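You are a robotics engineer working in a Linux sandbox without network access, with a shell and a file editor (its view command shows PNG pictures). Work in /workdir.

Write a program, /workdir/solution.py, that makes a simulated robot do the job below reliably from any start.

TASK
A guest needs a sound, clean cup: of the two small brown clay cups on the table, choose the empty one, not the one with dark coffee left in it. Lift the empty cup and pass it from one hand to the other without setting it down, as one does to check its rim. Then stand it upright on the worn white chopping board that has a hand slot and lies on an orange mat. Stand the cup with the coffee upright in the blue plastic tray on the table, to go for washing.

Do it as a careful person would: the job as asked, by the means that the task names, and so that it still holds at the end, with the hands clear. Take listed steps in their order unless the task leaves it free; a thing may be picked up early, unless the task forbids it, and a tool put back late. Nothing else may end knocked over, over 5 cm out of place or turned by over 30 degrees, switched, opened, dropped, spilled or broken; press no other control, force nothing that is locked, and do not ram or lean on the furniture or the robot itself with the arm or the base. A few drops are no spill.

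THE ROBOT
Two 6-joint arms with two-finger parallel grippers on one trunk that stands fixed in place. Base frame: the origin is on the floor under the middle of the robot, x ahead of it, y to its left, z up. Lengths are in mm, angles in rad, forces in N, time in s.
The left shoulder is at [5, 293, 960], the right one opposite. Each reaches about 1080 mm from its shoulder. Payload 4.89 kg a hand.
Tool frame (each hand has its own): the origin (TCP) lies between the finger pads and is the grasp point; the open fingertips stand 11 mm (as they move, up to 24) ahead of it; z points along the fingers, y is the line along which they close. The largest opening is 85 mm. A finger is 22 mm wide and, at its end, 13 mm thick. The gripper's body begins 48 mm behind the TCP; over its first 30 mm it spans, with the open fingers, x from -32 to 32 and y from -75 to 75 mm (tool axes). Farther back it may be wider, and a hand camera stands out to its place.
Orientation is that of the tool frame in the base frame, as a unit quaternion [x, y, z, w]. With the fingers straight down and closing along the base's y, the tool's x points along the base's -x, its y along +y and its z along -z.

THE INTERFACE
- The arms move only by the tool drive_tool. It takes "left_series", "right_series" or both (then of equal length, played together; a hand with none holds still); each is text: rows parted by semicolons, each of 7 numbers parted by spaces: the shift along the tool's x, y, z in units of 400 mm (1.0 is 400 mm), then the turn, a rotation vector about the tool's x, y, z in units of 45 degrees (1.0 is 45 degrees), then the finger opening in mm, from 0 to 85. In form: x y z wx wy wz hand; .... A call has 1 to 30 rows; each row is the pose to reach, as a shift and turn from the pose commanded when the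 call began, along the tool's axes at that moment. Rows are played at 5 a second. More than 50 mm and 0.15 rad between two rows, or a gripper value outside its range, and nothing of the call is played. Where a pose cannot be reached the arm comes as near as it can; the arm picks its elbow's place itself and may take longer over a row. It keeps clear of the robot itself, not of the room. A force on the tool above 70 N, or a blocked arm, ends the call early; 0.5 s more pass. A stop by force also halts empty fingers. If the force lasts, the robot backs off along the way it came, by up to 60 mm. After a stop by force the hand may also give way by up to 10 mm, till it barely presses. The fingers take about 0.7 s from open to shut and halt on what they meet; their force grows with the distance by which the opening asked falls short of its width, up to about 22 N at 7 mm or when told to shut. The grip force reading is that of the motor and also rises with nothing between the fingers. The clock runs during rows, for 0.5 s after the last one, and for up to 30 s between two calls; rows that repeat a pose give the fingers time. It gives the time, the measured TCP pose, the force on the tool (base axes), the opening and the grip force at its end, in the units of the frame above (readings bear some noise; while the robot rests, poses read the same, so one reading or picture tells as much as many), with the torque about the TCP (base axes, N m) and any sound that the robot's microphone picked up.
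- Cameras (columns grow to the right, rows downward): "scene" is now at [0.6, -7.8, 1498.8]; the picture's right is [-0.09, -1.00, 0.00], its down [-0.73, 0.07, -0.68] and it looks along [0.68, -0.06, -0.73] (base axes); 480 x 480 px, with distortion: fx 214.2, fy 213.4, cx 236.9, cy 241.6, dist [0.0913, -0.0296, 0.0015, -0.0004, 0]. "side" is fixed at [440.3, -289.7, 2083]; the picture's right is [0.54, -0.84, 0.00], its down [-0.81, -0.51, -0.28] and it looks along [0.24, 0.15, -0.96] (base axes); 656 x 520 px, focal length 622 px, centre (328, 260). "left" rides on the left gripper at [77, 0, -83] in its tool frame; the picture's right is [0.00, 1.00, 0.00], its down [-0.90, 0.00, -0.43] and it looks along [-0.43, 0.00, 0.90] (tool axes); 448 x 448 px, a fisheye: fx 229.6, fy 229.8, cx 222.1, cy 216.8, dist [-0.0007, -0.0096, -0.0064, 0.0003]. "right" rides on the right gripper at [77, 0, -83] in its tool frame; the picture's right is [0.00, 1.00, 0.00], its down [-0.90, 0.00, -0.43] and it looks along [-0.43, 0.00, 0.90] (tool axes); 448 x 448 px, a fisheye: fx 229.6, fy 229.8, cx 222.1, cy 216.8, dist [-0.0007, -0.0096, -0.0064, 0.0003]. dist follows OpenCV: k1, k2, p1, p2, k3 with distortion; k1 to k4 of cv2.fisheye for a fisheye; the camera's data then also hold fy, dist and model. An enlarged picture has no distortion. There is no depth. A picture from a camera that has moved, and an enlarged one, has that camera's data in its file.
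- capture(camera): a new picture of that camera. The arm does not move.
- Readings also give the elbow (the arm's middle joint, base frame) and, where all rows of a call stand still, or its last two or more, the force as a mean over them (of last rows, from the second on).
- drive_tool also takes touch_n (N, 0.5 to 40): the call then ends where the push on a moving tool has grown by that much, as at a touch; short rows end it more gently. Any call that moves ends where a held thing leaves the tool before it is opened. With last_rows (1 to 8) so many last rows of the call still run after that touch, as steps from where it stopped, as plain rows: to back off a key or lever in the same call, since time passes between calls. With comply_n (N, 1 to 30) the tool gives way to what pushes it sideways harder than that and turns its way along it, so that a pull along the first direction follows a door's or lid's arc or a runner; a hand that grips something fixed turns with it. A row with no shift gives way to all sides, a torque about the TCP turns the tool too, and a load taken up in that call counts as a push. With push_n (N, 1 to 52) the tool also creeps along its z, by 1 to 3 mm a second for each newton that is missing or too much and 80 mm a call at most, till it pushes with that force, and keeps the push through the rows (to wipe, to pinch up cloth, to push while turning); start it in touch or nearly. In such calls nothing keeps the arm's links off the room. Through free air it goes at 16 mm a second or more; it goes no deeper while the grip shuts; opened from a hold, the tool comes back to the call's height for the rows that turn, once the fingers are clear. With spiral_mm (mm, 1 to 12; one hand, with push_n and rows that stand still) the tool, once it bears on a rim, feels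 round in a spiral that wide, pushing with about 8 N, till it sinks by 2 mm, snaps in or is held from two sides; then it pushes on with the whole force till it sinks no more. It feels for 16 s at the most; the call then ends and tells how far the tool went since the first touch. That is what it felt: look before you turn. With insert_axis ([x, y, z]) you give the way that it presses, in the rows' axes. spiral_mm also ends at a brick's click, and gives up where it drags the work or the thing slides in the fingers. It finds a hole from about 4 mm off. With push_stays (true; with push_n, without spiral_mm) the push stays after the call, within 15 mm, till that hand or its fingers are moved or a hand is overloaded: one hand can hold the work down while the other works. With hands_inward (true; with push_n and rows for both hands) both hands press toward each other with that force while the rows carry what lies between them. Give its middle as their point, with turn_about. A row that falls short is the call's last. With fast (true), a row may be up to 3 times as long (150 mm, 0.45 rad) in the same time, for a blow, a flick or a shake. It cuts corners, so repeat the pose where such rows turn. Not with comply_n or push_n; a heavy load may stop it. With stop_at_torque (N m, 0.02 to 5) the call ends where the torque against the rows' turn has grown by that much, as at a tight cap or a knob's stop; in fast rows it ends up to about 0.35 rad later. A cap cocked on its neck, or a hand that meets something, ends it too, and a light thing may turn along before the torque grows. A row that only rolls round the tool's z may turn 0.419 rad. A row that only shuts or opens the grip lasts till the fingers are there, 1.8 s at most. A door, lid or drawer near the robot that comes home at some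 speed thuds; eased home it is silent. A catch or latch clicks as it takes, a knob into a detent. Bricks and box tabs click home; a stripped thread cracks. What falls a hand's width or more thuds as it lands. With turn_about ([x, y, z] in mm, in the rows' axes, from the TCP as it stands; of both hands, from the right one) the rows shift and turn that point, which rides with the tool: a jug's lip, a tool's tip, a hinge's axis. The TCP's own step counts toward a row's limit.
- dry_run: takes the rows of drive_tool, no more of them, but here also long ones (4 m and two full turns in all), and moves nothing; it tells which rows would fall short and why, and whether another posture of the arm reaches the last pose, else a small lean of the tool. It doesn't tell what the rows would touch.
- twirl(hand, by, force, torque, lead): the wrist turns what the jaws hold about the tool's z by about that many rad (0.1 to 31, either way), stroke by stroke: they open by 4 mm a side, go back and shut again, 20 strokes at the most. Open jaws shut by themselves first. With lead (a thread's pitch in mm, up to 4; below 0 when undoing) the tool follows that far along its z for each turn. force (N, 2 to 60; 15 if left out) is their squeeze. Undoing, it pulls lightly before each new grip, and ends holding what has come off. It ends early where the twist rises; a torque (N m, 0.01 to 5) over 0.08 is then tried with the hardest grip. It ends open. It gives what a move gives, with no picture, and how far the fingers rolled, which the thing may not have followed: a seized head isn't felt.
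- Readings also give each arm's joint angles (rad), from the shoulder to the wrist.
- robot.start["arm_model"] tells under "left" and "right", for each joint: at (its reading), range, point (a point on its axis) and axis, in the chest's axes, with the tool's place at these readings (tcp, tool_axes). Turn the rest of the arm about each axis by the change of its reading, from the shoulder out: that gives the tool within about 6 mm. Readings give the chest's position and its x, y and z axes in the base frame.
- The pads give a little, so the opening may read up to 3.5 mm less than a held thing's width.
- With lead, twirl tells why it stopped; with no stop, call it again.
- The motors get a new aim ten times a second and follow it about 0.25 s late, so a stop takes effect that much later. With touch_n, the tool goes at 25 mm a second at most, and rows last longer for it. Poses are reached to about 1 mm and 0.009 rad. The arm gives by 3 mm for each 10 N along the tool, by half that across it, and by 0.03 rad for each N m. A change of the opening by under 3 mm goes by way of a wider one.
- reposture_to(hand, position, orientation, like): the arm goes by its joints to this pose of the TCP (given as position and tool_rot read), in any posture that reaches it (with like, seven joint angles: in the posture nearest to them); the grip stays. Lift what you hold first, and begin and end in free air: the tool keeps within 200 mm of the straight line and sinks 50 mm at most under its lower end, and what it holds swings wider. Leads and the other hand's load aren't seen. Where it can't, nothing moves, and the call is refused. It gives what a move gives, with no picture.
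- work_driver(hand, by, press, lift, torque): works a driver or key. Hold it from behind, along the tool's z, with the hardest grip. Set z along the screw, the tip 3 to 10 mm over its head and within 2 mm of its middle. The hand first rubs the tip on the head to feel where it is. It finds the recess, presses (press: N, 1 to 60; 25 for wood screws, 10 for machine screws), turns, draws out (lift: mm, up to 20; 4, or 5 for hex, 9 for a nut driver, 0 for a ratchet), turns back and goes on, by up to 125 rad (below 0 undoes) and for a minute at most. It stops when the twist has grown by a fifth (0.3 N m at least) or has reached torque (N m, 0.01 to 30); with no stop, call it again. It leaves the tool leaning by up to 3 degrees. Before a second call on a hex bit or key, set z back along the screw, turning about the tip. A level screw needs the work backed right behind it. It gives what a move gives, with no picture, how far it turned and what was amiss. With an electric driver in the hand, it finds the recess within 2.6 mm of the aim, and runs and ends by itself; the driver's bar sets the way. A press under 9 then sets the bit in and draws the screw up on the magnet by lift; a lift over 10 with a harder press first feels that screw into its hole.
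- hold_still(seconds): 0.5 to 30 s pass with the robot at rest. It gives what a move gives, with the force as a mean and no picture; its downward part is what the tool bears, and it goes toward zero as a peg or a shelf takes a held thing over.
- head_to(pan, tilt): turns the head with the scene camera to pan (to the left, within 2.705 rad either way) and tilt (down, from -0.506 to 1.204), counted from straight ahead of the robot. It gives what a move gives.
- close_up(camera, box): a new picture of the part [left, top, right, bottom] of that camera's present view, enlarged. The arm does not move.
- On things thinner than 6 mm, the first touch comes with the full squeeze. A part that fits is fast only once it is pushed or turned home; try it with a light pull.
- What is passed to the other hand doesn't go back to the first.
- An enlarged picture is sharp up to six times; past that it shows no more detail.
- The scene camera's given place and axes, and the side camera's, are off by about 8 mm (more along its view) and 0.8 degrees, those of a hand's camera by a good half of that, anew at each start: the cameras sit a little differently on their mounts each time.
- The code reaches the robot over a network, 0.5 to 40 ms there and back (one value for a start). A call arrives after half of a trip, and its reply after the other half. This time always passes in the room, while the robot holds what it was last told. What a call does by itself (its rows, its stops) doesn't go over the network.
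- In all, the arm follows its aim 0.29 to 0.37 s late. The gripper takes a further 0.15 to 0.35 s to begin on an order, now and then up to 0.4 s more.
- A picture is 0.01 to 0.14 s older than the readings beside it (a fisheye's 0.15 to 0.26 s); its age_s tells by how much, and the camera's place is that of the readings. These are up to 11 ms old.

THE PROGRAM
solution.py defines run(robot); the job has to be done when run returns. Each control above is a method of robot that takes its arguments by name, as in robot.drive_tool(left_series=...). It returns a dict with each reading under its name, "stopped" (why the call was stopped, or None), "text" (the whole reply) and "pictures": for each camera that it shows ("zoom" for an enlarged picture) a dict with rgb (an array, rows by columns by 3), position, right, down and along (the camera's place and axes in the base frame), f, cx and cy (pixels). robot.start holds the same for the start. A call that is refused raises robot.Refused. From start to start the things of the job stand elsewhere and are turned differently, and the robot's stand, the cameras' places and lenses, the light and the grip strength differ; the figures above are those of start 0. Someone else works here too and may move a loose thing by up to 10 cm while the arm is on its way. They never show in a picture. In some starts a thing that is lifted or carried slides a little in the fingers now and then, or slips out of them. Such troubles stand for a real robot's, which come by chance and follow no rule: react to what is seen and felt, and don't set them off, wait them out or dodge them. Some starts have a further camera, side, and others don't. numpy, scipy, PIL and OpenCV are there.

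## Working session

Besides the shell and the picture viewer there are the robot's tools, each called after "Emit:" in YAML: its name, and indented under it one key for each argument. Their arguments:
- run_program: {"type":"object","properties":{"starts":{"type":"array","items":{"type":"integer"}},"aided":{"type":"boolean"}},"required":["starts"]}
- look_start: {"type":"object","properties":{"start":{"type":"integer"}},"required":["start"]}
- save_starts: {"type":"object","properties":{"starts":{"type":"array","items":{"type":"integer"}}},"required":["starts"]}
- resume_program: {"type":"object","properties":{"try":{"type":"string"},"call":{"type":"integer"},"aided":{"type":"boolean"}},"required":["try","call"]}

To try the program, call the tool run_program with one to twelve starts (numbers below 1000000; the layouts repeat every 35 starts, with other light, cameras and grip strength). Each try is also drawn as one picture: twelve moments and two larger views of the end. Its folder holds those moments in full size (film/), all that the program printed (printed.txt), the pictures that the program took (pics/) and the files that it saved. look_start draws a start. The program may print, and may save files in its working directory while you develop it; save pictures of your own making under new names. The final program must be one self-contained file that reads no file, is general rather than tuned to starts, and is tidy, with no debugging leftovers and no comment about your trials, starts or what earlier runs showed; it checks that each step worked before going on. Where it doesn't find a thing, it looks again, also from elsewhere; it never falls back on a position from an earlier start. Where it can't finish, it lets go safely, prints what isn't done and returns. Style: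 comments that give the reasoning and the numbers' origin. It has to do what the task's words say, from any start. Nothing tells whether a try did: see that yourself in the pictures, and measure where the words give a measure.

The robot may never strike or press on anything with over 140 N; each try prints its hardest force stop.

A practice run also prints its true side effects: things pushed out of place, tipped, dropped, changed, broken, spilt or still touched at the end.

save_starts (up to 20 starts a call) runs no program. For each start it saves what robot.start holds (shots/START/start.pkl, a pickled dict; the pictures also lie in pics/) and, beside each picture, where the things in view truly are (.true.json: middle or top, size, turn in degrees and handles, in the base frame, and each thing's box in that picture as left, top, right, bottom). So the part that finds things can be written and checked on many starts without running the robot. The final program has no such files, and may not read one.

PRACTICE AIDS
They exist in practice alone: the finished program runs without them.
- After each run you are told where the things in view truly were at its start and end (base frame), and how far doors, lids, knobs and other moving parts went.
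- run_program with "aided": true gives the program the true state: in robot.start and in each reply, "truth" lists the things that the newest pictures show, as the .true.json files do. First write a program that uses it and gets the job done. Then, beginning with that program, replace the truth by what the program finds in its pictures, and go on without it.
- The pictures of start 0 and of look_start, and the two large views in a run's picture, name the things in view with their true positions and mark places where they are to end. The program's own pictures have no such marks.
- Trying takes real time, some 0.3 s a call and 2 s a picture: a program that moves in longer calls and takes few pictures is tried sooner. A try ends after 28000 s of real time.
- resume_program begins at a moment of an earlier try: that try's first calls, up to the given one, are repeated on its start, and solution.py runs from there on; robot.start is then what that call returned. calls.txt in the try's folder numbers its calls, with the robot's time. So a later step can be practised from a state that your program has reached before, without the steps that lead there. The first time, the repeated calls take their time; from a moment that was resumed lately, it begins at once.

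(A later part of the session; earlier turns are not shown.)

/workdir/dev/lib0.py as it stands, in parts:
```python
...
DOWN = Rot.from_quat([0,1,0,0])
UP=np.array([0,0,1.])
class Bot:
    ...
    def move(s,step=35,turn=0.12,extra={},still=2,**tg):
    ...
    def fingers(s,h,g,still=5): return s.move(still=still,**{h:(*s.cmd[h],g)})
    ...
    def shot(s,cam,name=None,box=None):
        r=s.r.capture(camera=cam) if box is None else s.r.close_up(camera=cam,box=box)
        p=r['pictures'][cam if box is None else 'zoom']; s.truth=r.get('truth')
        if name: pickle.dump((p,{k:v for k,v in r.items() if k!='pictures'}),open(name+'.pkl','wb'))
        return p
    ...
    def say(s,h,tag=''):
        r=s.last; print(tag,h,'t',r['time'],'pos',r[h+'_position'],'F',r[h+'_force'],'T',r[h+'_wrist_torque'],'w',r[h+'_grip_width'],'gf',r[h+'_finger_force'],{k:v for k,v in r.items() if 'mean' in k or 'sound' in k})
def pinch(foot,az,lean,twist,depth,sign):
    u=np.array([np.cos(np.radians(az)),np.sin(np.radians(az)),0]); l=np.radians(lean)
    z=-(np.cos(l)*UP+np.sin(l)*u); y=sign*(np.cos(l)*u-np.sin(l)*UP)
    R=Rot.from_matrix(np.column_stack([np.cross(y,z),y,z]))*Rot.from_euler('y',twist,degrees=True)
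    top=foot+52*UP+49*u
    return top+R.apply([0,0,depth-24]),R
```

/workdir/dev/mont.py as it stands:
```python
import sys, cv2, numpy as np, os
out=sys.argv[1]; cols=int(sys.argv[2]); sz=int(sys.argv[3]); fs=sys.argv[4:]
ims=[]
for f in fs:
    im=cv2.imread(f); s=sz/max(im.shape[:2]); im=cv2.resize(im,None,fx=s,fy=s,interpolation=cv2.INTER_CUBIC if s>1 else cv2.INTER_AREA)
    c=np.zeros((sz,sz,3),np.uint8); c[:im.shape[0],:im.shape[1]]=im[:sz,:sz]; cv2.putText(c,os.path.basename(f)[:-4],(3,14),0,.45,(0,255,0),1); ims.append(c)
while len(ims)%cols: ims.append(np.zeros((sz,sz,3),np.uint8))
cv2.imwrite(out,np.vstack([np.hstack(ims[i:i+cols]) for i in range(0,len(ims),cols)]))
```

```bash
cd /workdir && cat runs/004_start0/printed.txt | grep -v -E "^(left_|chest|head|right_(joint|elbow))" | sed -e "s/'left_mean force': \[[^]]*\], //" -e "s/'name': 'clay salsa cup', //" -e "s/'size': \[[^]]*\], //" | cut -c1-220; ls runs/004_start0/pics | head -20;  python3 dev/mont.py dev/m.png 4 448 $(ls runs/004_start0/pics/*.png | grep -v 000_ | sed -n '1,3p;16,18p') runs/004_start0/film/03* runs/004_start0/film/11*
```

```text
===== 20 0 28
in right t 7.0 pos [651.5, -99.4, 948.3] F [0.2, 0.6, 0.1] T [-0.02, 0.03, -0.01] w 29.9 gf 0.0 {'right_mean force': [-0.01, 0.03, 0.1]}
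shut right t 9.5 pos [651.3, -99.3, 948.5] F [-1.0, 0.7, 0.4] T [0.03, -0.05, 0.02] w 6.4 gf 22.1 {'right_mean force': [-0.61, 0.48, 0.31]}
{'centre': [652.0, -51.0, 926.0], 'yaw': -131.0, 'tilt': 0, 'foot_top_z': [900.0, 952.0]}
up right t 12.4 pos [651.2, -98.4, 1008.3] F [-0.1, 0.1, -3.0] T [-0.12, 0.01, 0.03] w 6.4 gf 21.8 {'right_mean force': [-0.35, 0.05, -2.23]}
{'centre': [651.0, -50.0, 986.0], 'yaw': -131.0, 'tilt': 0, 'foot_top_z': [960.0, 1012.0]}
time: 12.4
right_position: [651.2, -98.4, 1008.3]
right_tool_rot: [0.0, 0.985, 0.172, 0.0]
right_force: [-0.1, 0.1, -3.0]
right_mean force: [-0.35, 0.05, -2.23]
right_wrist_torque: [-0.12, 0.01, 0.03]
right_grip_width: 6.4
right_finger_force: 21.8
right joints allow a turn about the tool's z of: [2.793, -3.142]
held right t 15.0 pos [651.2, -98.4, 1008.3] F [0.6, 0.2, -2.4] T [-0.12, 0.0, 0.03] w 6.4 gf 22.1 {'right_mean force': [-0.12, -0.07, -2.63]}
{'centre': [651.0, -50.0, 986.0], 'yaw': -131.0, 'tilt': 0, 'foot_top_z': [960.0, 1012.0]}
STOP right stopped in row 9 (right hand): the force on the tool changed by as much as was asked; the commanded pose now lies on the row's line, as far along as the tool got err [ 0.1  -0.77  8.16]
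down right t 19.4 pos [651.1, -99.4, 948.4] F [0.1, 0.0, -2.6] T [-0.08, 0.0, -0.02] w 6.4 gf 21.6 {}
time: 19.4
right_position: [651.1, -99.4, 948.4]
right_tool_rot: [0.001, 0.985, 0.172, 0.0]
right_force: [0.1, 0.0, -2.6]
right_wrist_torque: [-0.08, 0.0, -0.02]
right_grip_width: 6.4
right_finger_force: 21.6
right joints allow a turn about the tool's z of: [2.793, -3.142]
stopped in row 9 (right hand): the force on the tool changed by as much as was asked; the commanded pose now lies on the row's line, as far along as the tool got
open right t 21.9 pos [651.1, -99.4, 948.4] F [0.1, 0.3, 0.3] T [0.02, -0.01, -0.03] w 29.9 gf 0.0 {'right_mean force': [-0.08, -0.08, -0.15]}
{'centre': [651.0, -52.0, 926.0], 'yaw': -131.0, 'tilt': 0, 'foot_top_z': [900.0, 952.0]}
===== 14 0 28
in right t 28.1 pos [650.1, -98.6, 948.7] F [0.3, 0.2, 0.5] T [0.01, 0.0, -0.04] w 29.9 gf 0.1 {'right_mean force': [0.22, 0.12, 0.06]}
shut right t 30.6 pos [650.4, -97.5, 950.6] F [1.0, 1.4, 5.3] T [0.45, 0.03, -0.04] w 6.4 gf 21.8 {'right_mean force': [0.55, 1.8, 2.77]}
{'centre': [651.0, -51.0, 927.0], 'yaw': -130.0, 'tilt': 2, 'foot_top_z': [899.0, 955.0]}
up right t 33.5 pos [650.6, -98.9, 1009.3] F [0.6, -1.2, -2.2] T [-0.1, -0.01, 0.02] w 5.8 gf 21.7 {'right_mean force': [0.04, -0.24, -2.26]}
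{'centre': [651.0, -53.0, 982.0], 'yaw': -130.0, 'tilt': 6, 'foot_top_z': [949.0, 1015.0]}
held right t 36.1 pos [650.6, -98.9, 1009.3] F [0.1, 0.0, -3.3] T [-0.12, -0.01, 0.01] w 5.8 gf 21.6 {'right_mean force': [-0.19, 0.03, -2.42]}
{'centre': [651.0, -53.0, 982.0], 'yaw': -130.0, 'tilt': 6, 'foot_top_z': [949.0, 1015.0]}
STOP right stopped in row 5 (right hand): the force on the tool changed by as much as was asked; the commanded pose now lies on the row's line, as far along as the tool got err [-0.5   0.53 14.58]
down right t 39.8 pos [650.5, -99.5, 954.7] F [-0.4, 0.0, -2.0] T [-0.06, 0.01, -0.05] w 5.8 gf 21.3 {}
open right t 42.3 pos [650.5, -99.5, 954.8] F [0.1, -0.4, -0.6] T [0.01, 0.01, -0.02] w 30.1 gf 0.0 {'right_mean force': [-0.04, 0.1, -0.34]}
{'centre': [651.0, -56.0, 926.0], 'yaw': -129.0, 'tilt': 0, 'foot_top_z': [900.0, 952.0]}
===== 26 0 28
in right t 48.7 pos [651.2, -102.7, 949.6] F [-0.1, -0.2, 0.2] T [0.0, -0.03, -0.03] w 30.1 gf 0.1 {'right_mean force': [-0.17, 0.01, -0.14]}
shut right t 51.2 pos [651.2, -102.5, 949.0] F [-0.1, -0.3, 0.7] T [-0.13, -0.01, 0.0] w 5.8 gf 21.6 {'right_mean force': [-0.07, -0.03, 0.07]}
{'centre': [651.0, -52.0, 930.0], 'yaw': -130.0, 'tilt': 5, 'foot_top_z': [898.0, 963.0]}
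up right t 54.1 pos [651.3, -103.2, 1009.8] F [0.3, -0.1, -2.6] T [-0.11, 0.0, 0.0] w 5.8 gf 22.1 {'right_mean force': [-0.05, -0.09, -2.17]}
{'centre': [651.0, -53.0, 991.0], 'yaw': -130.0, 'tilt': 5, 'foot_top_z': [958.0, 1023.0]}
held right t 56.7 pos [651.3, -103.2, 1009.7] F [0.0, -0.3, -1.6] T [-0.1, -0.03, 0.01] w 5.8 gf 21.1 {'right_mean force': [0.03, 0.06, -2.37]}
{'centre': [651.0, -53.0, 991.0], 'yaw': -130.0, 'tilt': 5, 'foot_top_z': [958.0, 1023.0]}
STOP right stopped in row 10 (right hand): the force on the tool changed by as much as was asked; the commanded pose now lies on the row's line, as far along as the tool got err [ 0.8  -0.15  6.7 ]
down right t 61.3 pos [651.8, -103.4, 947.1] F [-0.6, -1.5, -1.8] T [-0.16, -0.01, -0.01] w 5.8 gf 21.5 {}
open right t 63.6 pos [651.8, -103.4, 947.1] F [0.7, 0.8, 0.1] T [0.02, 0.05, 0.01] w 29.9 gf 0.1 {'right_mean force': [-0.14, -0.06, -0.24]}
{'centre': [652.0, -51.0, 926.0], 'yaw': -130.0, 'tilt': 0, 'foot_top_z': [900.0, 952.0]}
===== 20 -20 28
in right t 70.4 pos [651.6, -97.8, 948.6] F [-0.8, -0.8, -0.3] T [-0.04, -0.01, 0.02] w 29.9 gf 0.0 {'right_mean force': [-0.17, -0.18, -0.09]}
shut right t 72.9 pos [652.4, -98.2, 948.4] F [-0.1, -1.3, 0.4] T [-0.09, 0.04, 0.03] w 8.0 gf 22.0 {'right_mean force': [-0.4, -0.24, -0.04]}
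{'centre': [657.0, -50.0, 927.0], 'yaw': -136.0, 'tilt': 3, 'foot_top_z': [899.0, 955.0]}
up right t 75.8 pos [652.8, -97.9, 1007.4] F [-0.8, 0.3, -2.0] T [-0.13, 0.02, 0.01] w 8.0 gf 21.8 {'right_mean force': [0.08, -0.08, -2.28]}
{'centre': [657.0, -50.0, 986.0], 'yaw': -136.0, 'tilt': 3, 'foot_top_z': [958.0, 1015.0]}
held right t 78.4 pos [652.9, -97.9, 1007.4] F [0.1, -0.3, -2.8] T [-0.1, 0.04, 0.01] w 8.0 gf 21.5 {'right_mean force': [-0.07, -0.16, -2.45]}
{'centre': [657.0, -50.0, 986.0], 'yaw': -136.0, 'tilt': 3, 'foot_top_z': [958.0, 1015.0]}
STOP right stopped in row 9 (right hand): the force on the tool changed by as much as was asked; the commanded pose now lies on the row's line, as far along as the tool got err [-0.57  0.21  7.93]
down right t 82.8 pos [652.8, -98.5, 948.4] F [-0.4, 0.6, -2.8] T [-0.14, 0.04, -0.02] w 8.0 gf 21.7 {}
open right t 85.1 pos [653.5, -98.5, 948.3] F [-0.8, -0.4, -0.2] T [-0.03, 0.03, 0.01] w 30.5 gf 0.0 {'right_mean force': [0.23, 0.16, -0.25]}
{'centre': [657.0, -50.0, 926.0], 'yaw': -135.0, 'tilt': 0, 'foot_top_z': [900.0, 952.0]}
===== 20 0 20
in right t 91.7 pos [658.3, -99.8, 956.9] F [0.1, -0.9, -0.4] T [0.0, 0.01, 0.0] w 30.5 gf 0.1 {'right_mean force': [0.18, 0.04, -0.17]}
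shut right t 94.2 pos [658.3, -99.8, 956.5] F [0.0, -1.6, -0.9] T [-0.13, -0.01, 0.01] w 7.4 gf 22.0 {'right_mean force': [-0.32, -0.33, 0.1]}
{'centre': [658.0, -49.0, 926.0], 'yaw': -137.0, 'tilt': 1, 'foot_top_z': [900.0, 953.0]}
up right t 97.1 pos [655.7, -100.5, 1015.4] F [0.3, 0.7, -1.6] T [-0.14, -0.01, 0.03] w 7.4 gf 22.3 {'right_mean force': [0.1, 0.06, -2.47]}
{'centre': [656.0, -49.0, 985.0], 'yaw': -137.0, 'tilt': 1, 'foot_top_z': [959.0, 1012.0]}
held right t 99.7 pos [655.7, -100.5, 1015.5] F [0.9, 0.4, -2.5] T [-0.1, -0.01, -0.01] w 7.4 gf 22.0 {'right_mean force': [-0.07, 0.09, -2.5]}
{'centre': [656.0, -49.0, 985.0], 'yaw': -137.0, 'tilt': 1, 'foot_top_z': [959.0, 1012.0]}
STOP right stopped in row 9 (right hand): the force on the tool changed by as much as was asked; the commanded pose now lies on the row's line, as far along as the tool got err [ 0.2  -0.03  8.34]
down right t 104.1 pos [657.2, -100.4, 956.1] F [-0.1, 0.1, -0.8] T [-0.09, -0.03, 0.04] w 7.4 gf 22.0 {}
open right t 106.6 pos [656.5, -100.4, 956.3] F [-0.2, -0.4, -0.6] T [0.01, 0.0, -0.01] w 29.6 gf 0.0 {'right_mean force': [0.22, 0.07, -0.38]}
{'centre': [657.0, -49.0, 926.0], 'yaw': -136.0, 'tilt': 0, 'foot_top_z': [900.0, 952.0]}
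STOP left None err [-2.    3.21 -1.72]
0 every row is in reach
10 every row is in reach
20 every row is in reach
30 every row is in reach
000_left.json
000_left.png
000_right.json
000_right.png
000_scene.json
000_scene.png
000_side.json
000_side.png
003_right.json
003_right.png
007_right.json
007_right.png
010_right.json
010_right.png
012_right.json
012_right.png
018_right.json
018_right.png
021_right.json
021_right.png
```

View /workdir/dev/m.png

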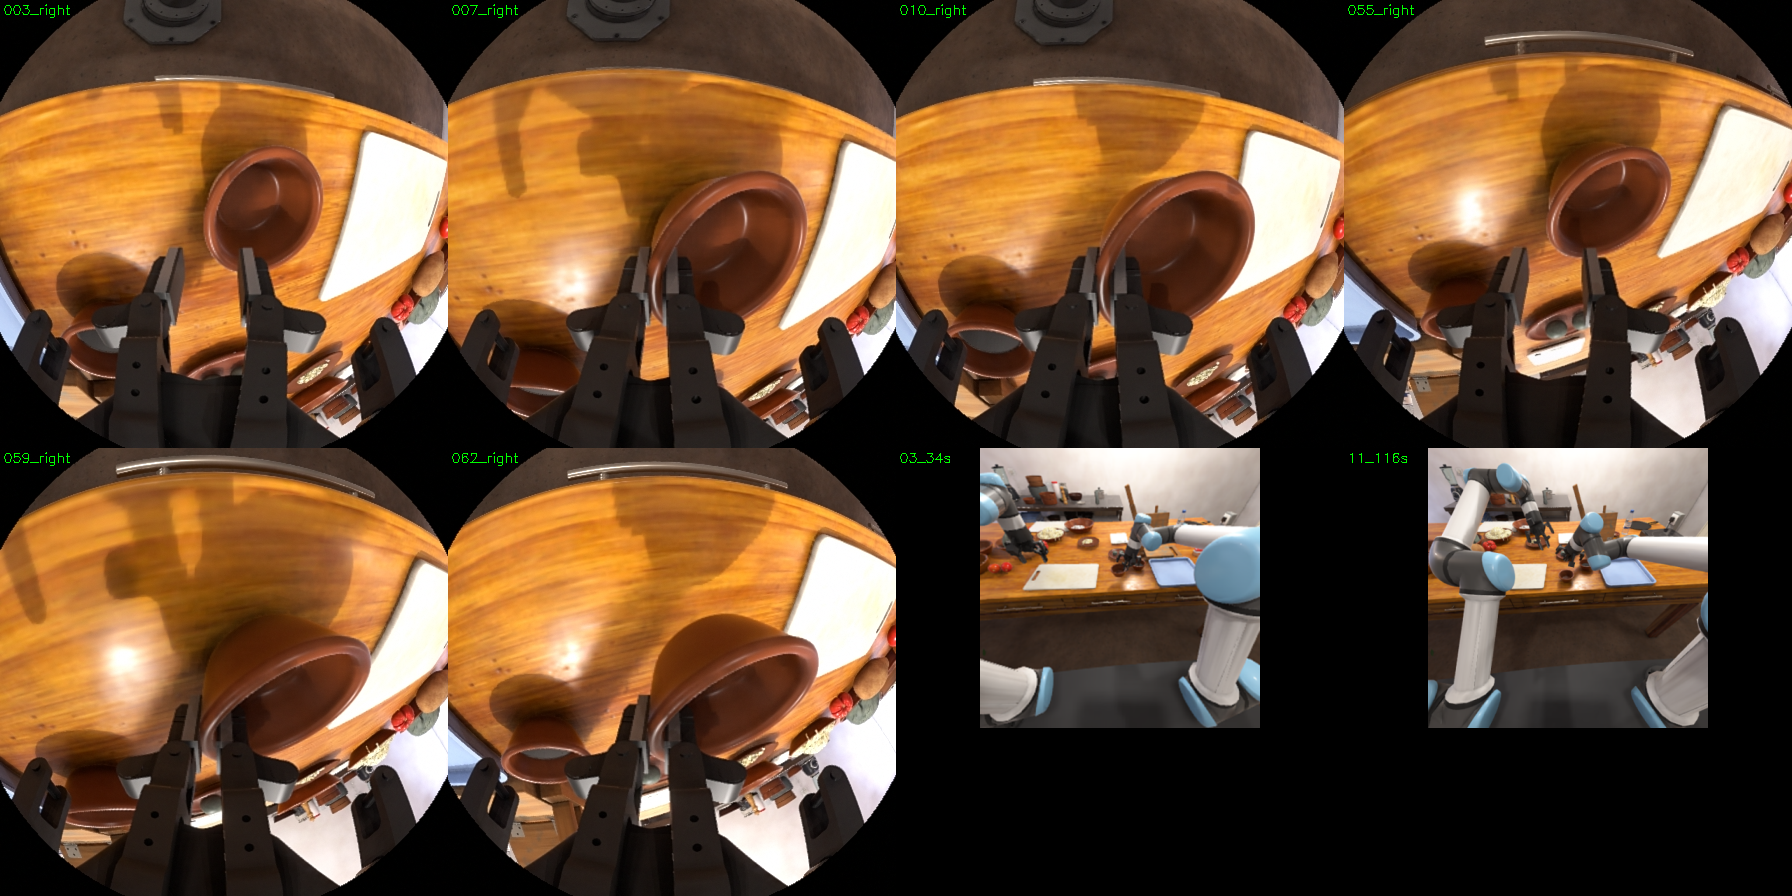

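```bash
cd /workdir && python3 - <<'E'
s=open('dev/lib0.py').read()
s=s.replace("""    top=foot+52*UP+49*u
    return top+R.apply([0,0,depth-24]),R""","""    mid=foot+52*UP+49*u+z*depth/2
    return mid+R.apply([0,0,depth/2-24]),R""")
s=s.replace("if 'mean' in k or 'sound' in k","if h+'_mean' in k or 'sound' in k")
s+='''
def box(p,P,half):
    d=np.array(P)-p['position']; u=p['cx']+p['f']*(d@p['right'])/(d@p['along']); v=p['cy']+p['f']*(d@p['down'])/(d@p['along'])
    return [int(u-half),int(v-half),int(u+half),int(v+half)]
'''
open('dev/lib0.py','w').write(s)
E
cat dev/lib0.py > solution.py; cat >> solution.py <<'E'
def run(robot):
    b=Bot(robot)
    P=robot.start['pictures']
    f=np.array([620,0,1050.])
    for twr,twl in ((-15,15),(0,25),(0,0)):
        print('====',twr,twl)
        pr,Rr=pinch(f,-90,20,twr,28,-1); pl,Rl=pinch(f,90,20,twl,28,1)
        b.move(right=(pr,Rr,6),left=(pl-Rl.apply([0,0,80]),Rl,26))
        b.move(step=5,extra=dict(touch_n=4),left=(pl,Rl)); b.say('left'); b.say('right'); print(pl,pr)
        b.shot('scene',None,box(P['scene'],f+100*UP,50)); b.shot('side',None,box(P['side'],f+100*UP,100)); b.shot('left'); b.shot('right')
        b.move(left=(pl-Rl.apply([0,0,80]),Rl,26))
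E
```

```text
(no output)
```

Emit:
run_program:
  starts: [0]
  aided: true

```text
start 0: the program ran to its end; ended at 25 s after 21 calls; force stops 0; side effects: none; picture: runs/005_start0/film.png
truly, at the start (base frame, mm): clay salsa cup middle [651.0, -51.0, 926.0], turned -130.0 degrees; worn chopping board top [724.0, 323.0, 911.0], turned -93.0 degrees; clay salsa cup middle [779.0, -209.0, 926.0], turned -175.0 degrees; plastic tray middle [700.0, -460.0, 914.0], turned -90.0 degrees; worn chopping board middle [724.0, 323.0, 906.0], turned -93.0 degrees
truly, at the end (base frame, mm): clay salsa cup middle [651.0, -51.0, 926.0], turned -130.0 degrees; worn chopping board top [724.0, 323.0, 911.0], turned -93.0 degrees; clay salsa cup middle [779.0, -209.0, 926.0], turned -175.0 degrees; plastic tray middle [700.0, -460.0, 914.0], turned -90.0 degrees; third table drawer middle [734.0, 10.0, 782.0], slid to 0.0 (shut 0.0, open 330.0); worn chopping board middle [724.0, 323.0, 906.0], turned -93.0 degrees; tortilla press lever middle [970.0, -201.0, 1170.0], turned to 112.0 degrees (shut -1.0, open 112.0); masa ball middle [970.0, -43.0, 924.0]; masa ball middle [970.0, -97.0, 924.0]; clay side plate middle [970.0, -70.0, 913.0], turned -90.0 degrees
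truly, parts that move: third table drawer slides from 0 (shut) to 330 (open) mm: 0 at the start, 0 to 0 on the way, 0 at the end; tortilla press lever turns from -1 (shut) to 112 (open) degrees: 112 at the start, 112 to 112 on the way, 112 at the end
==== -15 15
 left t 7.1 pos [622.4, 47.7, 1098.4] F [0.4, 0.1, 0.8] T [0.0, 0.02, 0.0] w 26.6 gf 0.0 {'left_mean force': [0.1, -0.17, -0.04]}
 right t 7.1 pos [617.9, -50.1, 1096.8] F [0.1, 0.3, 0.0] T [-0.01, 0.03, 0.03] w 5.0 gf 0.0 {'right_mean force': [-0.07, -0.04, 0.2]}
[ 622.59   47.52 1097.92] [ 617.41  -47.52 1097.92]
==== 0 25
 left t 15.0 pos [624.3, 47.4, 1096.4] F [0.7, -0.1, -0.1] T [-0.02, 0.0, 0.01] w 26.6 gf 0.0 {'left_mean force': [-0.03, 0.11, -0.17]}
 right t 15.0 pos [619.7, -47.3, 1098.7] F [0.7, 0.3, 0.3] T [-0.02, 0.0, 0.02] w 5.0 gf 0.0 {'right_mean force': [0.01, 0.25, -0.1]}
[ 624.23   47.31 1097.36] [ 620.    -47.63 1098.24]
==== 0 0
 left t 23.0 pos [619.4, 46.8, 1098.6] F [0.5, -0.3, -0.8] T [0.0, -0.04, 0.01] w 26.6 gf 0.0 {'left_mean force': [-0.04, -0.1, 0.09]}
 right t 23.0 pos [619.7, -47.3, 1098.7] F [-0.4, 0.3, 0.3] T [-0.01, -0.01, 0.01] w 5.0 gf 0.1 {'right_mean force': [0.09, -0.15, -0.09]}
[ 620.     47.63 1098.24] [ 620.    -47.63 1098.24]
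```

```bash
cd /workdir && d=$(ls -d runs/* | tail -1); cat $d/printed.txt | cut -c1-250; python3 dev/mont.py dev/m.png 4 448 $(ls $d/pics/*.png | grep -v 000_)
```

```text
==== -15 15
 left t 7.1 pos [622.4, 47.7, 1098.4] F [0.4, 0.1, 0.8] T [0.0, 0.02, 0.0] w 26.6 gf 0.0 {'left_mean force': [0.1, -0.17, -0.04]}
 right t 7.1 pos [617.9, -50.1, 1096.8] F [0.1, 0.3, 0.0] T [-0.01, 0.03, 0.03] w 5.0 gf 0.0 {'right_mean force': [-0.07, -0.04, 0.2]}
[ 622.59   47.52 1097.92] [ 617.41  -47.52 1097.92]
==== 0 25
 left t 15.0 pos [624.3, 47.4, 1096.4] F [0.7, -0.1, -0.1] T [-0.02, 0.0, 0.01] w 26.6 gf 0.0 {'left_mean force': [-0.03, 0.11, -0.17]}
 right t 15.0 pos [619.7, -47.3, 1098.7] F [0.7, 0.3, 0.3] T [-0.02, 0.0, 0.02] w 5.0 gf 0.0 {'right_mean force': [0.01, 0.25, -0.1]}
[ 624.23   47.31 1097.36] [ 620.    -47.63 1098.24]
==== 0 0
 left t 23.0 pos [619.4, 46.8, 1098.6] F [0.5, -0.3, -0.8] T [0.0, -0.04, 0.01] w 26.6 gf 0.0 {'left_mean force': [-0.04, -0.1, 0.09]}
 right t 23.0 pos [619.7, -47.3, 1098.7] F [-0.4, 0.3, 0.3] T [-0.01, -0.01, 0.01] w 5.0 gf 0.1 {'right_mean force': [0.09, -0.15, -0.09]}
[ 620.     47.63 1098.24] [ 620.    -47.63 1098.24]
```

View /workdir/dev/m.png

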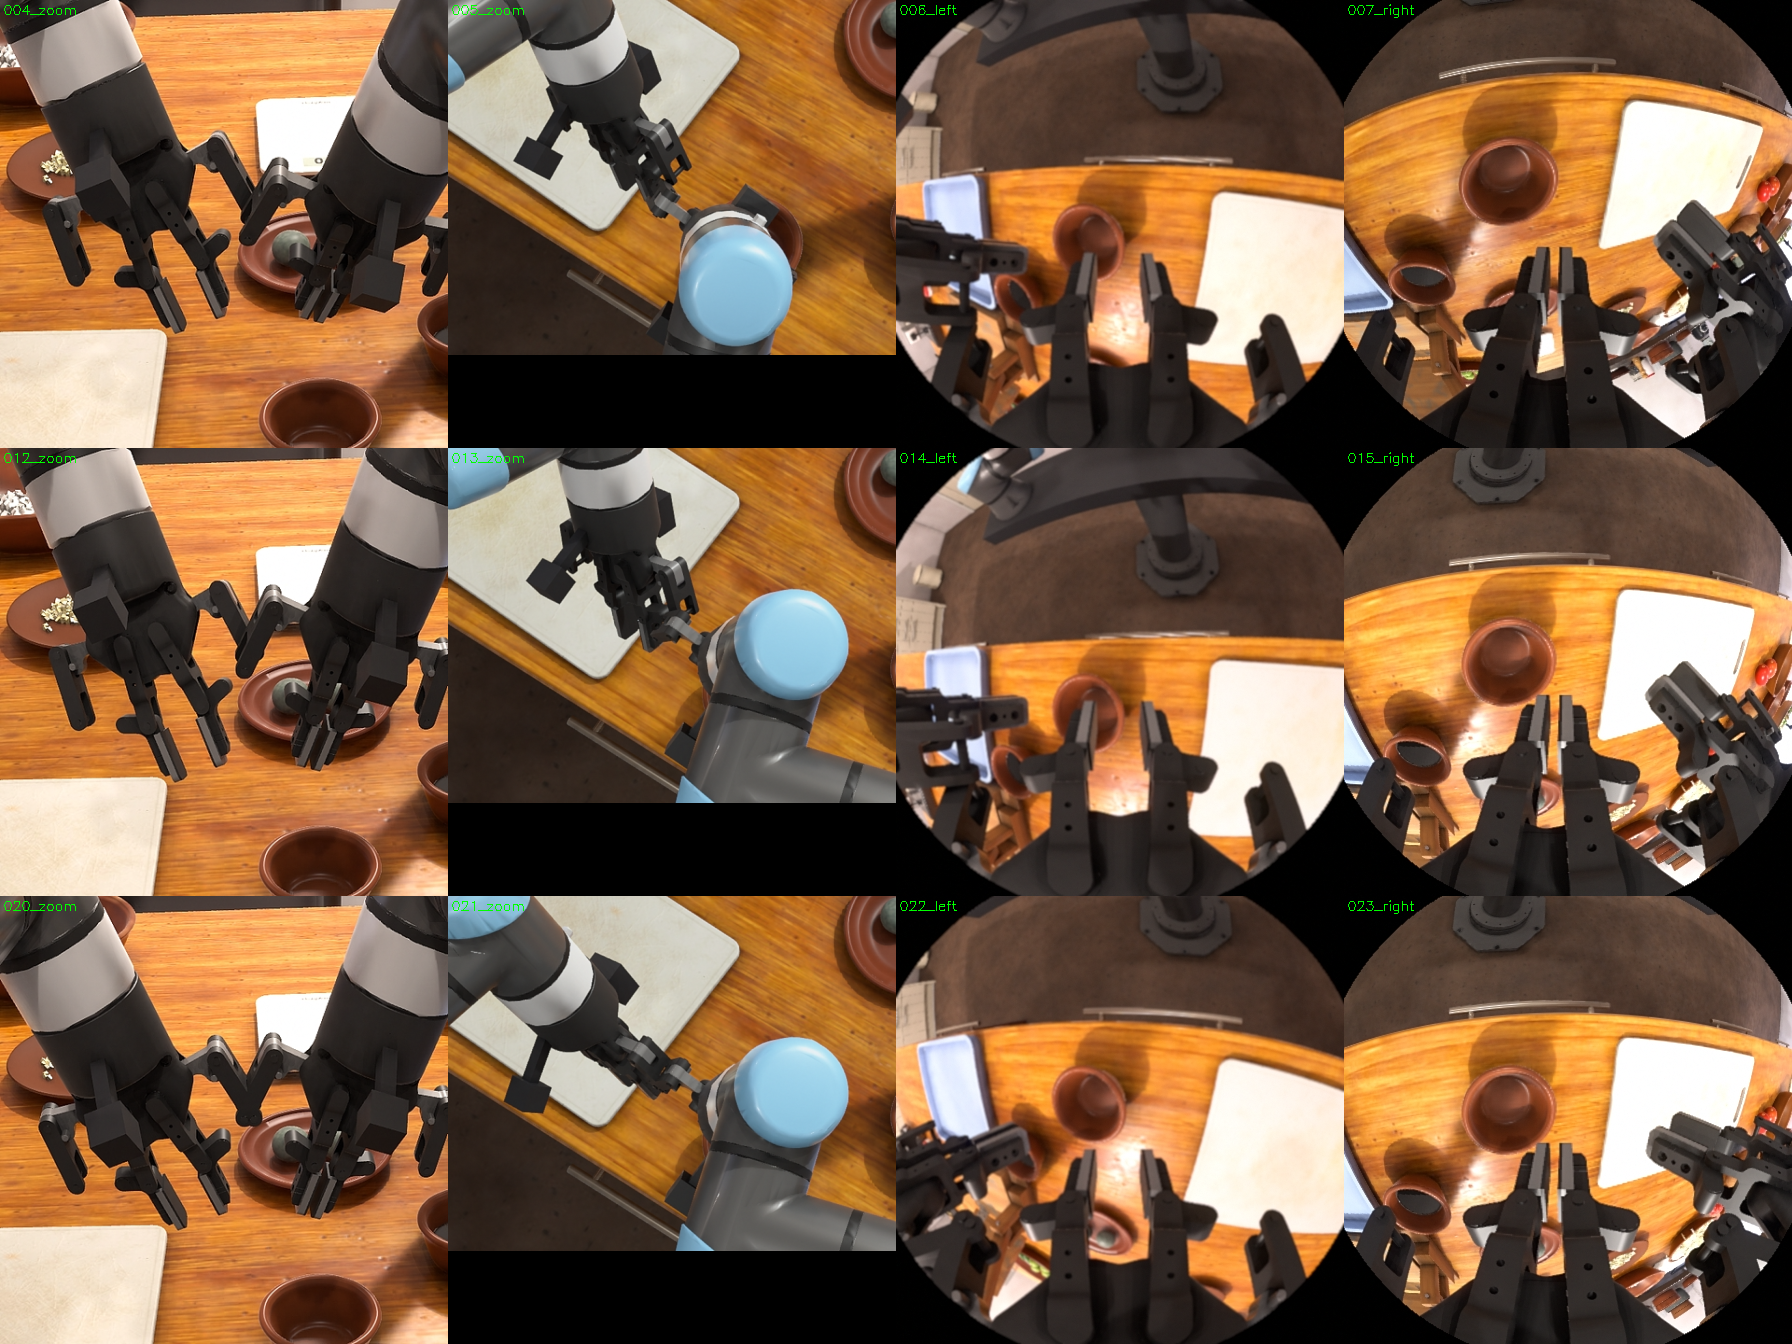

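```bash
cd /workdir && cat dev/lib0.py > solution.py; cat >> solution.py <<'E'
def run(robot):
    b=Bot(robot)
    def T(tag,h='right'):
        tr=b.last.get('truth'); r=b.last
        print(tag,r['time'],'|',' '.join(f"{t['name'].split()[-1]}{[int(x) for x in t['centre']]}t{t.get('tilt')}" for t in tr if 'centre' in t and t['name'].split()[-1] in('cup','tray','board')),'| w',r['left_grip_width'],r['right_grip_width'],'F',r.get(h+'_mean force'),'T',r[h+'_wrist_torque'],[l for l in r['text'].split('\n') if ':' not in l or 'sound' in l or 'hear' in l])
    def near(p,name='cup'):
        c=[np.array(t['centre']) for t in b.last['truth'] if name in t['name'] and 'size' in t and 'centre' in t]
        return min(c,key=lambda q:np.linalg.norm(q[:2]-p[:2])) if c else p
    def shot(c,n): 
        r=robot.capture(camera=c); b.last=r; pickle.dump((r['pictures'][c],{k:v for k,v in r.items() if k!='pictures'}),open(n+'.pkl','wb'))
    b.last=robot.start; T('start')
    cups=sorted([np.array(t['centre']) for t in robot.start['truth'] if 'cup' in t['name']],key=lambda c:c[0])
    e,c=cups[0],cups[-1]
    b.move(left=(np.array([560,520,1150.]),DOWN),right=(np.array([560,-560,1150.]),DOWN))
    b.last=robot.head_to(pan=0,tilt=0.7)
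    shot('scene','survey'); T('survey'); shot('left','cal_l'); shot('right','cal_r')
    r=robot.close_up(camera='scene',box=[160,160,320,320]); pickle.dump((r['pictures']['zoom'],{k:v for k,v in r.items() if k!='pictures'}),open('zoom.pkl','wb'))
    def pick(e,az,tw,dp,n):
        p,R=pinch(e-26*UP,az,20,tw,dp,-1)
        b.move(right=(p-R.apply([0,0,110]),R,30)); shot('right',n+'far'); T('far'); e=near(e)
        p,R=pinch(e-26*UP,az,20,tw,dp,-1)
        b.move(right=(p-R.apply([0,0,55]),R,30)); shot('right',n+'pre'); T('pre'); e=near(e)
        p,R=pinch(e-26*UP,az,20,tw,dp,-1)
        b.move(step=10,right=(p,R)); shot('right',n+'in'); T('in')
        b.fingers('right',0); T('shut')
        b.move(step=10,still=4,right=(p+60*UP,R)); T('up'); shot('right',n+'up'); T('up')
        return p,R,e
    p,R,e=pick(e,-125,-18,28,'e')
    f=np.array([min(e[0],660),np.clip(e[1],0,60),965.])
    pr,Rr=pinch(f,-90,20,-18,28,-1); pl,Rl=pinch(f,90,20,18,28,1)
    b.move(step=20,still=4,right=(pr,Rr)); T('meet')
    b.move(left=(pl-Rl.apply([0,0,60]),Rl,30)); shot('left','h_l'); shot('right','h_r'); T('hpre')
    b.move(step=8,extra=dict(touch_n=4),left=(pl,Rl)); shot('left','hin_l'); T('hin','left')
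    b.fingers('left',0); T('both','left')
    b.fingers('right',30); T('rel','left')
    b.move(step=10,right=(pr-Rr.apply([0,0,70]),Rr)); shot('left','got'); T('got','left')
    b.move(right=(np.array([560,-300,1120.]),DOWN)); shot('scene','s1')
    g=near(np.array([700,400,900.]),'board'); g[2]=911
    p,R=pinch(g,90,20,18,28,1)
    b.move(step=20,still=4,left=(p+50*UP,R)); T('overboard','left'); shot('left','ob_l'); shot('scene','ob_s'); T('overboard','left')
    b.move(step=10,left=(p+15*UP,R)); b.move(step=3,extra=dict(touch_n=3),left=(p-10*UP,R)); T('down','left')
    b.fingers('left',30); p,R=b.cmd['left']; b.move(step=15,left=(p-R.apply([0,0,90]),R)); shot('left','placed_l'); T('placed','left')
    b.move(left=(np.array([560,520,1150.]),DOWN)); shot('scene','s2'); c=near(c)
    p,R,c=pick(c,180,0,21,'c')
    shot('scene','s3'); g=near(np.array([700,-400,900.]),'tray'); g[2]=905
    p,R=pinch(g,180,20,0,21,-1)
    b.move(step=20,still=4,right=(p+50*UP,R)); T('overtray'); shot('right','ot_r'); shot('scene','ot_s'); T('overtray')
    b.move(step=10,right=(p+15*UP,R)); b.move(step=3,extra=dict(touch_n=3),right=(p-10*UP,R)); T('down')
    b.fingers('right',30); p,R=b.cmd['right']; b.move(step=15,right=(p-R.apply([0,0,90]),R)); shot('right','placed_r'); T('placed')
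    b.move(right=(np.array([500,-560,1150.]),DOWN)); shot('scene','s4')
E
```

```text
(no output)
```

Emit:
run_program:
  starts: [1,2,3,4,5,6]
  aided: true

```text
start 1: the program crashed; ended at 5 s after 3 calls; force stops 0; side effects: none; picture: runs/006_start1/film.png
truly, at the start (base frame, mm): clay salsa cup middle [657.0, 38.0, 926.0], turned -138.0 degrees; worn chopping board top [674.0, 373.0, 911.0], turned -93.0 degrees; clay salsa cup middle [743.0, -123.0, 926.0], turned -88.0 degrees; plastic tray middle [621.0, -563.0, 914.0], turned -95.0 degrees; worn chopping board middle [674.0, 373.0, 906.0], turned -93.0 degrees; third table drawer middle [684.0, 60.0, 782.0], slid to 0.0 (shut 0.0, open 330.0); tortilla press lever middle [920.0, -151.0, 1170.0], turned to 112.0 degrees (shut -1.0, open 112.0); masa ball middle [920.0, 7.0, 924.0]
truly, at the end (base frame, mm): clay salsa cup middle [657.0, 38.0, 926.0], turned -138.0 degrees; worn chopping board top [674.0, 373.0, 911.0], turned -93.0 degrees; clay salsa cup middle [743.0, -123.0, 926.0], turned -88.0 degrees; plastic tray middle [621.0, -563.0, 914.0], turned -95.0 degrees; non-slip mat middle [708.0, 488.0, 901.0], turned -85.0 degrees; worn chopping board middle [674.0, 373.0, 906.0], turned -93.0 degrees; kitchen timer dial middle [860.0, -670.0, 948.0], turned to 0.0 degrees (shut 0.0, open 355.0); fourth table drawer middle [684.0, -515.0, 782.0], slid to 0.0 (shut 0.0, open 330.0); kitchen timer middle [860.0, -670.0, 917.0], turned -90.0 degrees; second table drawer middle [684.0, 635.0, 782.0], slid to 0.0 (shut 0.0, open 330.0); plum tomato middle [772.0, 784.0, 929.0]; plum tomato middle [758.0, 853.0, 930.0]
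truly, parts that move: third table drawer slides from 0 (shut) to 330 (open) mm: 0 at the start, 0 to 0 on the way, 0 at the end; tortilla press lever turns from -1 (shut) to 112 (open) degrees: 112 at the start, 112 to 112 on the way, 112 at the end; kitchen timer dial turns from 0 (shut) to 355 (open) degrees: 0 at the start, 0 to 0 on the way, 0 at the end; fourth table drawer slides from 0 (shut) to 330 (open) mm: 0 at the start, 0 to 0 on the way, 0 at the end; second table drawer slides from 0 (shut) to 330 (open) mm: 0 at the start, 0 to 0 on the way, 0 at the end
start 0.0 | cup[657, 38, 926]t0 cup[743, -123, 926]t0 tray[621, -563, 914]t0 board[674, 373, 906]t0 | w 85.1 85.1 F None T [0.01, 0.03, 0.0] []
STOP left None err [ 0.  -0.3 -4. ]
Traceback (most recent call last):
  File "solution.py", line 62, in run
    shot('scene','survey'); T('survey'); shot('left','cal_l'); shot('right','cal_r')
                            ~^^^^^^^^^^
  File "solution.py", line 51, in T
    print(tag,r['time'],'|',' '.join(f"{t['name'].split()[-1]}{[int(x) for x in t['centre']]}t{t.get('tilt')}" for t in tr if 'centre' in t and t['name'].split()[-1] in('cup','tray','board')),'| w',r['left_grip_width'],r['right_grip_width'],'F',r.get(h+'_mean force'),'T',r[h+'_wrist_torque'],[l for l in r['text'].split('\n') if ':' not in l or 'sound' in l or 'hear' in l])
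              ~^^^^^^^^
KeyError: 'time'

start 2: the program crashed; ended at 4 s after 3 calls; force stops 0; side effects: none; picture: runs/006_start2/film.png
truly, at the start (base frame, mm): clay salsa cup middle [648.0, 65.0, 926.0], turned 26.0 degrees; worn chopping board top [774.0, 423.0, 911.0], turned -93.0 degrees; clay salsa cup middle [679.0, -117.0, 926.0], turned 118.0 degrees; plastic tray middle [750.0, -360.0, 914.0], turned -90.0 degrees; worn chopping board middle [774.0, 423.0, 906.0], turned -93.0 degrees
truly, at the end (base frame, mm): clay salsa cup middle [648.0, 65.0, 926.0], turned 26.0 degrees; worn chopping board top [774.0, 423.0, 911.0], turned -93.0 degrees; clay salsa cup middle [679.0, -117.0, 926.0], turned 118.0 degrees; plastic tray middle [750.0, -360.0, 914.0], turned -90.0 degrees; worn chopping board middle [774.0, 423.0, 906.0], turned -93.0 degrees; non-slip mat middle [808.0, 538.0, 901.0], turned -85.0 degrees; fourth table drawer middle [784.0, -465.0, 782.0], slid to 0.0 (shut 0.0, open 330.0)
truly, parts that move: fourth table drawer slides from 0 (shut) to 330 (open) mm: 0 at the start, 0 to 0 on the way, 0 at the end
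start 0.0 | cup[648, 65, 926]t0 cup[679, -117, 926]t0 tray[750, -360, 914]t0 board[774, 423, 906]t0 | w 85.4 85.1 F None T [-0.04, 0.02, -0.02] []
Traceback (most recent call last):
  File "solution.py", line 62, in run
    shot('scene','survey'); T('survey'); shot('left','cal_l'); shot('right','cal_r')
                            ~^^^^^^^^^^
  File "solution.py", line 51, in T
    print(tag,r['time'],'|',' '.join(f"{t['name'].split()[-1]}{[int(x) for x in t['centre']]}t{t.get('tilt')}" for t in tr if 'centre' in t and t['name'].split()[-1] in('cup','tray','board')),'| w',r['left_grip_width'],r['right_grip_width'],'F',r.get(h+'_mean force'),'T',r[h+'_wrist_torque'],[l for l in r['text'].split('\n') if ':' not in l or 'sound' in l or 'hear' in l])
              ~^^^^^^^^
KeyError: 'time'

start 3: the program crashed; ended at 5 s after 3 calls; force stops 0; side effects: none; picture: runs/006_start3/film.png
truly, at the start (base frame, mm): clay salsa cup middle [722.0, -42.0, 926.0], turned 124.0 degrees; worn chopping board top [724.0, 323.0, 911.0], turned -93.0 degrees; clay salsa cup middle [759.0, -218.0, 926.0], turned -42.0 degrees; plastic tray middle [700.0, -460.0, 914.0], turned -90.0 degrees; worn chopping board middle [724.0, 323.0, 906.0], turned -93.0 degrees
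truly, at the end (base frame, mm): clay salsa cup middle [722.0, -42.0, 926.0], turned 124.0 degrees; worn chopping board top [724.0, 323.0, 911.0], turned -93.0 degrees; clay salsa cup middle [759.0, -218.0, 926.0], turned -42.0 degrees; plastic tray middle [700.0, -460.0, 914.0], turned -90.0 degrees; non-slip mat middle [758.0, 438.0, 901.0], turned -85.0 degrees; worn chopping board middle [724.0, 323.0, 906.0], turned -93.0 degrees; plum tomato middle [822.0, 734.0, 929.0]; fourth table drawer middle [734.0, -565.0, 782.0], slid to 0.0 (shut 0.0, open 330.0); second table drawer middle [734.0, 585.0, 782.0], slid to 0.0 (shut 0.0, open 330.0); kitchen timer dial middle [910.0, -720.0, 948.0], turned to 0.0 degrees (shut 0.0, open 355.0); plum tomato middle [808.0, 803.0, 930.0]; kitchen timer middle [910.0, -720.0, 917.0], turned -90.0 degrees
truly, parts that move: fourth table drawer slides from 0 (shut) to 330 (open) mm: 0 at the start, 0 to 0 on the way, 0 at the end; second table drawer slides from 0 (shut) to 330 (open) mm: 0 at the start, 0 to 0 on the way, 0 at the end; kitchen timer dial turns from 0 (shut) to 355 (open) degrees: 0 at the start, 0 to 0 on the way, 0 at the end
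start 0.0 | cup[722, -42, 926]t0 cup[759, -218, 926]t0 tray[700, -460, 914]t0 board[724, 323, 906]t0 | w 85.2 85.2 F None T [0.03, 0.01, -0.01] []
Traceback (most recent call last):
  File "solution.py", line 62, in run
    shot('scene','survey'); T('survey'); shot('left','cal_l'); shot('right','cal_r')
                            ~^^^^^^^^^^
  File "solution.py", line 51, in T
    print(tag,r['time'],'|',' '.join(f"{t['name'].split()[-1]}{[int(x) for x in t['centre']]}t{t.get('tilt')}" for t in tr if 'centre' in t and t['name'].split()[-1] in('cup','tray','board')),'| w',r['left_grip_width'],r['right_grip_width'],'F',r.get(h+'_mean force'),'T',r[h+'_wrist_torque'],[l for l in r['text'].split('\n') if ':' not in l or 'sound' in l or 'hear' in l])
              ~^^^^^^^^
KeyError: 'time'

start 4: the program crashed; ended at 5 s after 3 calls; force stops 0; side effects: none; picture: runs/006_start4/film.png
truly, at the start (base frame, mm): clay salsa cup middle [608.0, -76.0, 926.0], turned -173.0 degrees; worn chopping board top [724.0, 373.0, 911.0], turned -93.0 degrees; clay salsa cup middle [767.0, -109.0, 926.0], turned 72.0 degrees; plastic tray middle [670.0, -377.0, 914.0], turned 0.0 degrees
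truly, at the end (base frame, mm): clay salsa cup middle [608.0, -76.0, 926.0], turned -173.0 degrees; worn chopping board top [724.0, 373.0, 911.0], turned -93.0 degrees; clay salsa cup middle [767.0, -109.0, 926.0], turned 72.0 degrees; plastic tray middle [670.0, -377.0, 914.0], turned 0.0 degrees; non-slip mat middle [758.0, 488.0, 901.0], turned -85.0 degrees; worn chopping board middle [724.0, 373.0, 906.0], turned -93.0 degrees; fourth table drawer middle [734.0, -515.0, 782.0], slid to 0.0 (shut 0.0, open 330.0); kitchen timer dial middle [910.0, -670.0, 948.0], turned to 0.0 degrees (shut 0.0, open 355.0); second table drawer middle [734.0, 635.0, 782.0], slid to 0.0 (shut 0.0, open 330.0); kitchen timer middle [910.0, -670.0, 917.0], turned -90.0 degrees; plum tomato middle [822.0, 784.0, 929.0]
truly, parts that move: fourth table drawer slides from 0 (shut) to 330 (open) mm: 0 at the start, 0 to 0 on the way, 0 at the end; kitchen timer dial turns from 0 (shut) to 355 (open) degrees: 0 at the start, 0 to 0 on the way, 0 at the end; second table drawer slides from 0 (shut) to 330 (open) mm: 0 at the start, 0 to 0 on the way, 0 at the end
start 0.0 | cup[608, -76, 926]t0 cup[767, -109, 926]t0 tray[670, -377, 914]t0 | w 85.3 85.3 F None T [0.03, 0.0, -0.01] []
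Traceback (most recent call last):
  File "solution.py", line 62, in run
    shot('scene','survey'); T('survey'); shot('left','cal_l'); shot('right','cal_r')
                            ~^^^^^^^^^^
  File "solution.py", line 51, in T
    print(tag,r['time'],'|',' '.join(f"{t['name'].split()[-1]}{[int(x) for x in t['centre']]}t{t.get('tilt')}" for t in tr if 'centre' in t and t['name'].split()[-1] in('cup','tray','board')),'| w',r['left_grip_width'],r['right_grip_width'],'F',r.get(h+'_mean force'),'T',r[h+'_wrist_torque'],[l for l in r['text'].split('\n') if ':' not in l or 'sound' in l or 'hear' in l])
              ~^^^^^^^^
KeyError: 'time'

start 5: the program crashed; ended at 4 s after 3 calls; force stops 0; side effects: none; picture: runs/006_start5/film.png
truly, at the start (base frame, mm): clay salsa cup middle [650.0, -74.0, 926.0], turned -115.0 degrees; worn chopping board top [774.0, 423.0, 911.0], turned -93.0 degrees; clay salsa cup middle [811.0, -119.0, 926.0], turned 4.0 degrees; plastic tray middle [720.0, -364.0, 914.0], turned -90.0 degrees; worn chopping board middle [774.0, 423.0, 906.0], turned -93.0 degrees; third table drawer middle [784.0, 110.0, 782.0], slid to 0.0 (shut 0.0, open 330.0)
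truly, at the end (base frame, mm): clay salsa cup middle [650.0, -74.0, 926.0], turned -115.0 degrees; worn chopping board top [774.0, 423.0, 911.0], turned -93.0 degrees; clay salsa cup middle [811.0, -119.0, 926.0], turned 4.0 degrees; plastic tray middle [720.0, -364.0, 914.0], turned -90.0 degrees; worn chopping board middle [774.0, 423.0, 906.0], turned -93.0 degrees; non-slip mat middle [808.0, 538.0, 901.0], turned -85.0 degrees; fourth table drawer middle [784.0, -465.0, 782.0], slid to 0.0 (shut 0.0, open 330.0)
truly, parts that move: third table drawer slides from 0 (shut) to 330 (open) mm: 0 at the start, 0 to 0 on the way, 0 at the end; fourth table drawer slides from 0 (shut) to 330 (open) mm: 0 at the start, 0 to 0 on the way, 0 at the end
start 0.0 | cup[650, -74, 926]t0 cup[811, -119, 926]t0 tray[720, -364, 914]t0 board[774, 423, 906]t0 | w 85.2 85.1 F None T [0.0, 0.01, -0.02] []
Traceback (most recent call last):
  File "solution.py", line 62, in run
    shot('scene','survey'); T('survey'); shot('left','cal_l'); shot('right','cal_r')
                            ~^^^^^^^^^^
  File "solution.py", line 51, in T
    print(tag,r['time'],'|',' '.join(f"{t['name'].split()[-1]}{[int(x) for x in t['centre']]}t{t.get('tilt')}" for t in tr if 'centre' in t and t['name'].split()[-1] in('cup','tray','board')),'| w',r['left_grip_width'],r['right_grip_width'],'F',r.get(h+'_mean force'),'T',r[h+'_wrist_torque'],[l for l in r['text'].split('\n') if ':' not in l or 'sound' in l or 'hear' in l])
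              ~^^^^^^^^
KeyError: 'time'

start 6: the program crashed; ended at 5 s after 3 calls; force stops 0; side effects: none; picture: runs/006_start6/film.png
truly, at the start (base frame, mm): clay salsa cup middle [548.0, 20.0, 926.0], turned 24.0 degrees; worn chopping board top [674.0, 373.0, 911.0], turned -93.0 degrees; clay salsa cup middle [705.0, -129.0, 926.0], turned -129.0 degrees; plastic tray middle [617.0, -481.0, 914.0], turned 6.0 degrees; tortilla press lever middle [920.0, -151.0, 1170.0], turned to 112.0 degrees (shut -1.0, open 112.0); worn chopping board middle [674.0, 373.0, 906.0], turned -93.0 degrees
truly, at the end (base frame, mm): clay salsa cup middle [548.0, 20.0, 926.0], turned 24.0 degrees; worn chopping board top [674.0, 373.0, 911.0], turned -93.0 degrees; clay salsa cup middle [705.0, -129.0, 926.0], turned -129.0 degrees; plastic tray middle [617.0, -481.0, 914.0], turned 6.0 degrees; non-slip mat middle [708.0, 488.0, 901.0], turned -85.0 degrees; worn chopping board middle [674.0, 373.0, 906.0], turned -93.0 degrees; kitchen timer dial middle [860.0, -670.0, 948.0], turned to 0.0 degrees (shut 0.0, open 355.0); fourth table drawer middle [684.0, -515.0, 782.0], slid to 0.0 (shut 0.0, open 330.0); kitchen timer middle [860.0, -670.0, 917.0], turned -90.0 degrees; second table drawer middle [684.0, 635.0, 782.0], slid to 0.0 (shut 0.0, open 330.0); plum tomato middle [772.0, 784.0, 929.0]; plum tomato middle [758.0, 853.0, 930.0]
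truly, parts that move: tortilla press lever turns from -1 (shut) to 112 (open) degrees: 112 at the start, 112 to 112 on the way, 112 at the end; kitchen timer dial turns from 0 (shut) to 355 (open) degrees: 0 at the start, 0 to 0 on the way, 0 at the end; fourth table drawer slides from 0 (shut) to 330 (open) mm: 0 at the start, 0 to 0 on the way, 0 at the end; second table drawer slides from 0 (shut) to 330 (open) mm: 0 at the start, 0 to 0 on the way, 0 at the end
start 0.0 | cup[548, 20, 926]t0 cup[705, -129, 926]t0 tray[617, -481, 914]t0 board[674, 373, 906]t0 | w 85.2 85.2 F None T [0.01, 0.0, 0.01] []
Traceback (most recent call last):
  File "solution.py", line 62, in run
    shot('scene','survey'); T('survey'); shot('left','cal_l'); shot('right','cal_r')
                            ~^^^^^^^^^^
  File "solution.py", line 51, in T
    print(tag,r['time'],'|',' '.join(f"{t['name'].split()[-1]}{[int(x) for x in t['centre']]}t{t.get('tilt')}" for t in tr if 'centre' in t and t['name'].split()[-1] in('cup','tray','board')),'| w',r['left_grip_width'],r['right_grip_width'],'F',r.get(h+'_mean force'),'T',r[h+'_wrist_torque'],[l for l in r['text'].split('\n') if ':' not in l or 'sound' in l or 'hear' in l])
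              ~^^^^^^^^
KeyError: 'time'
```

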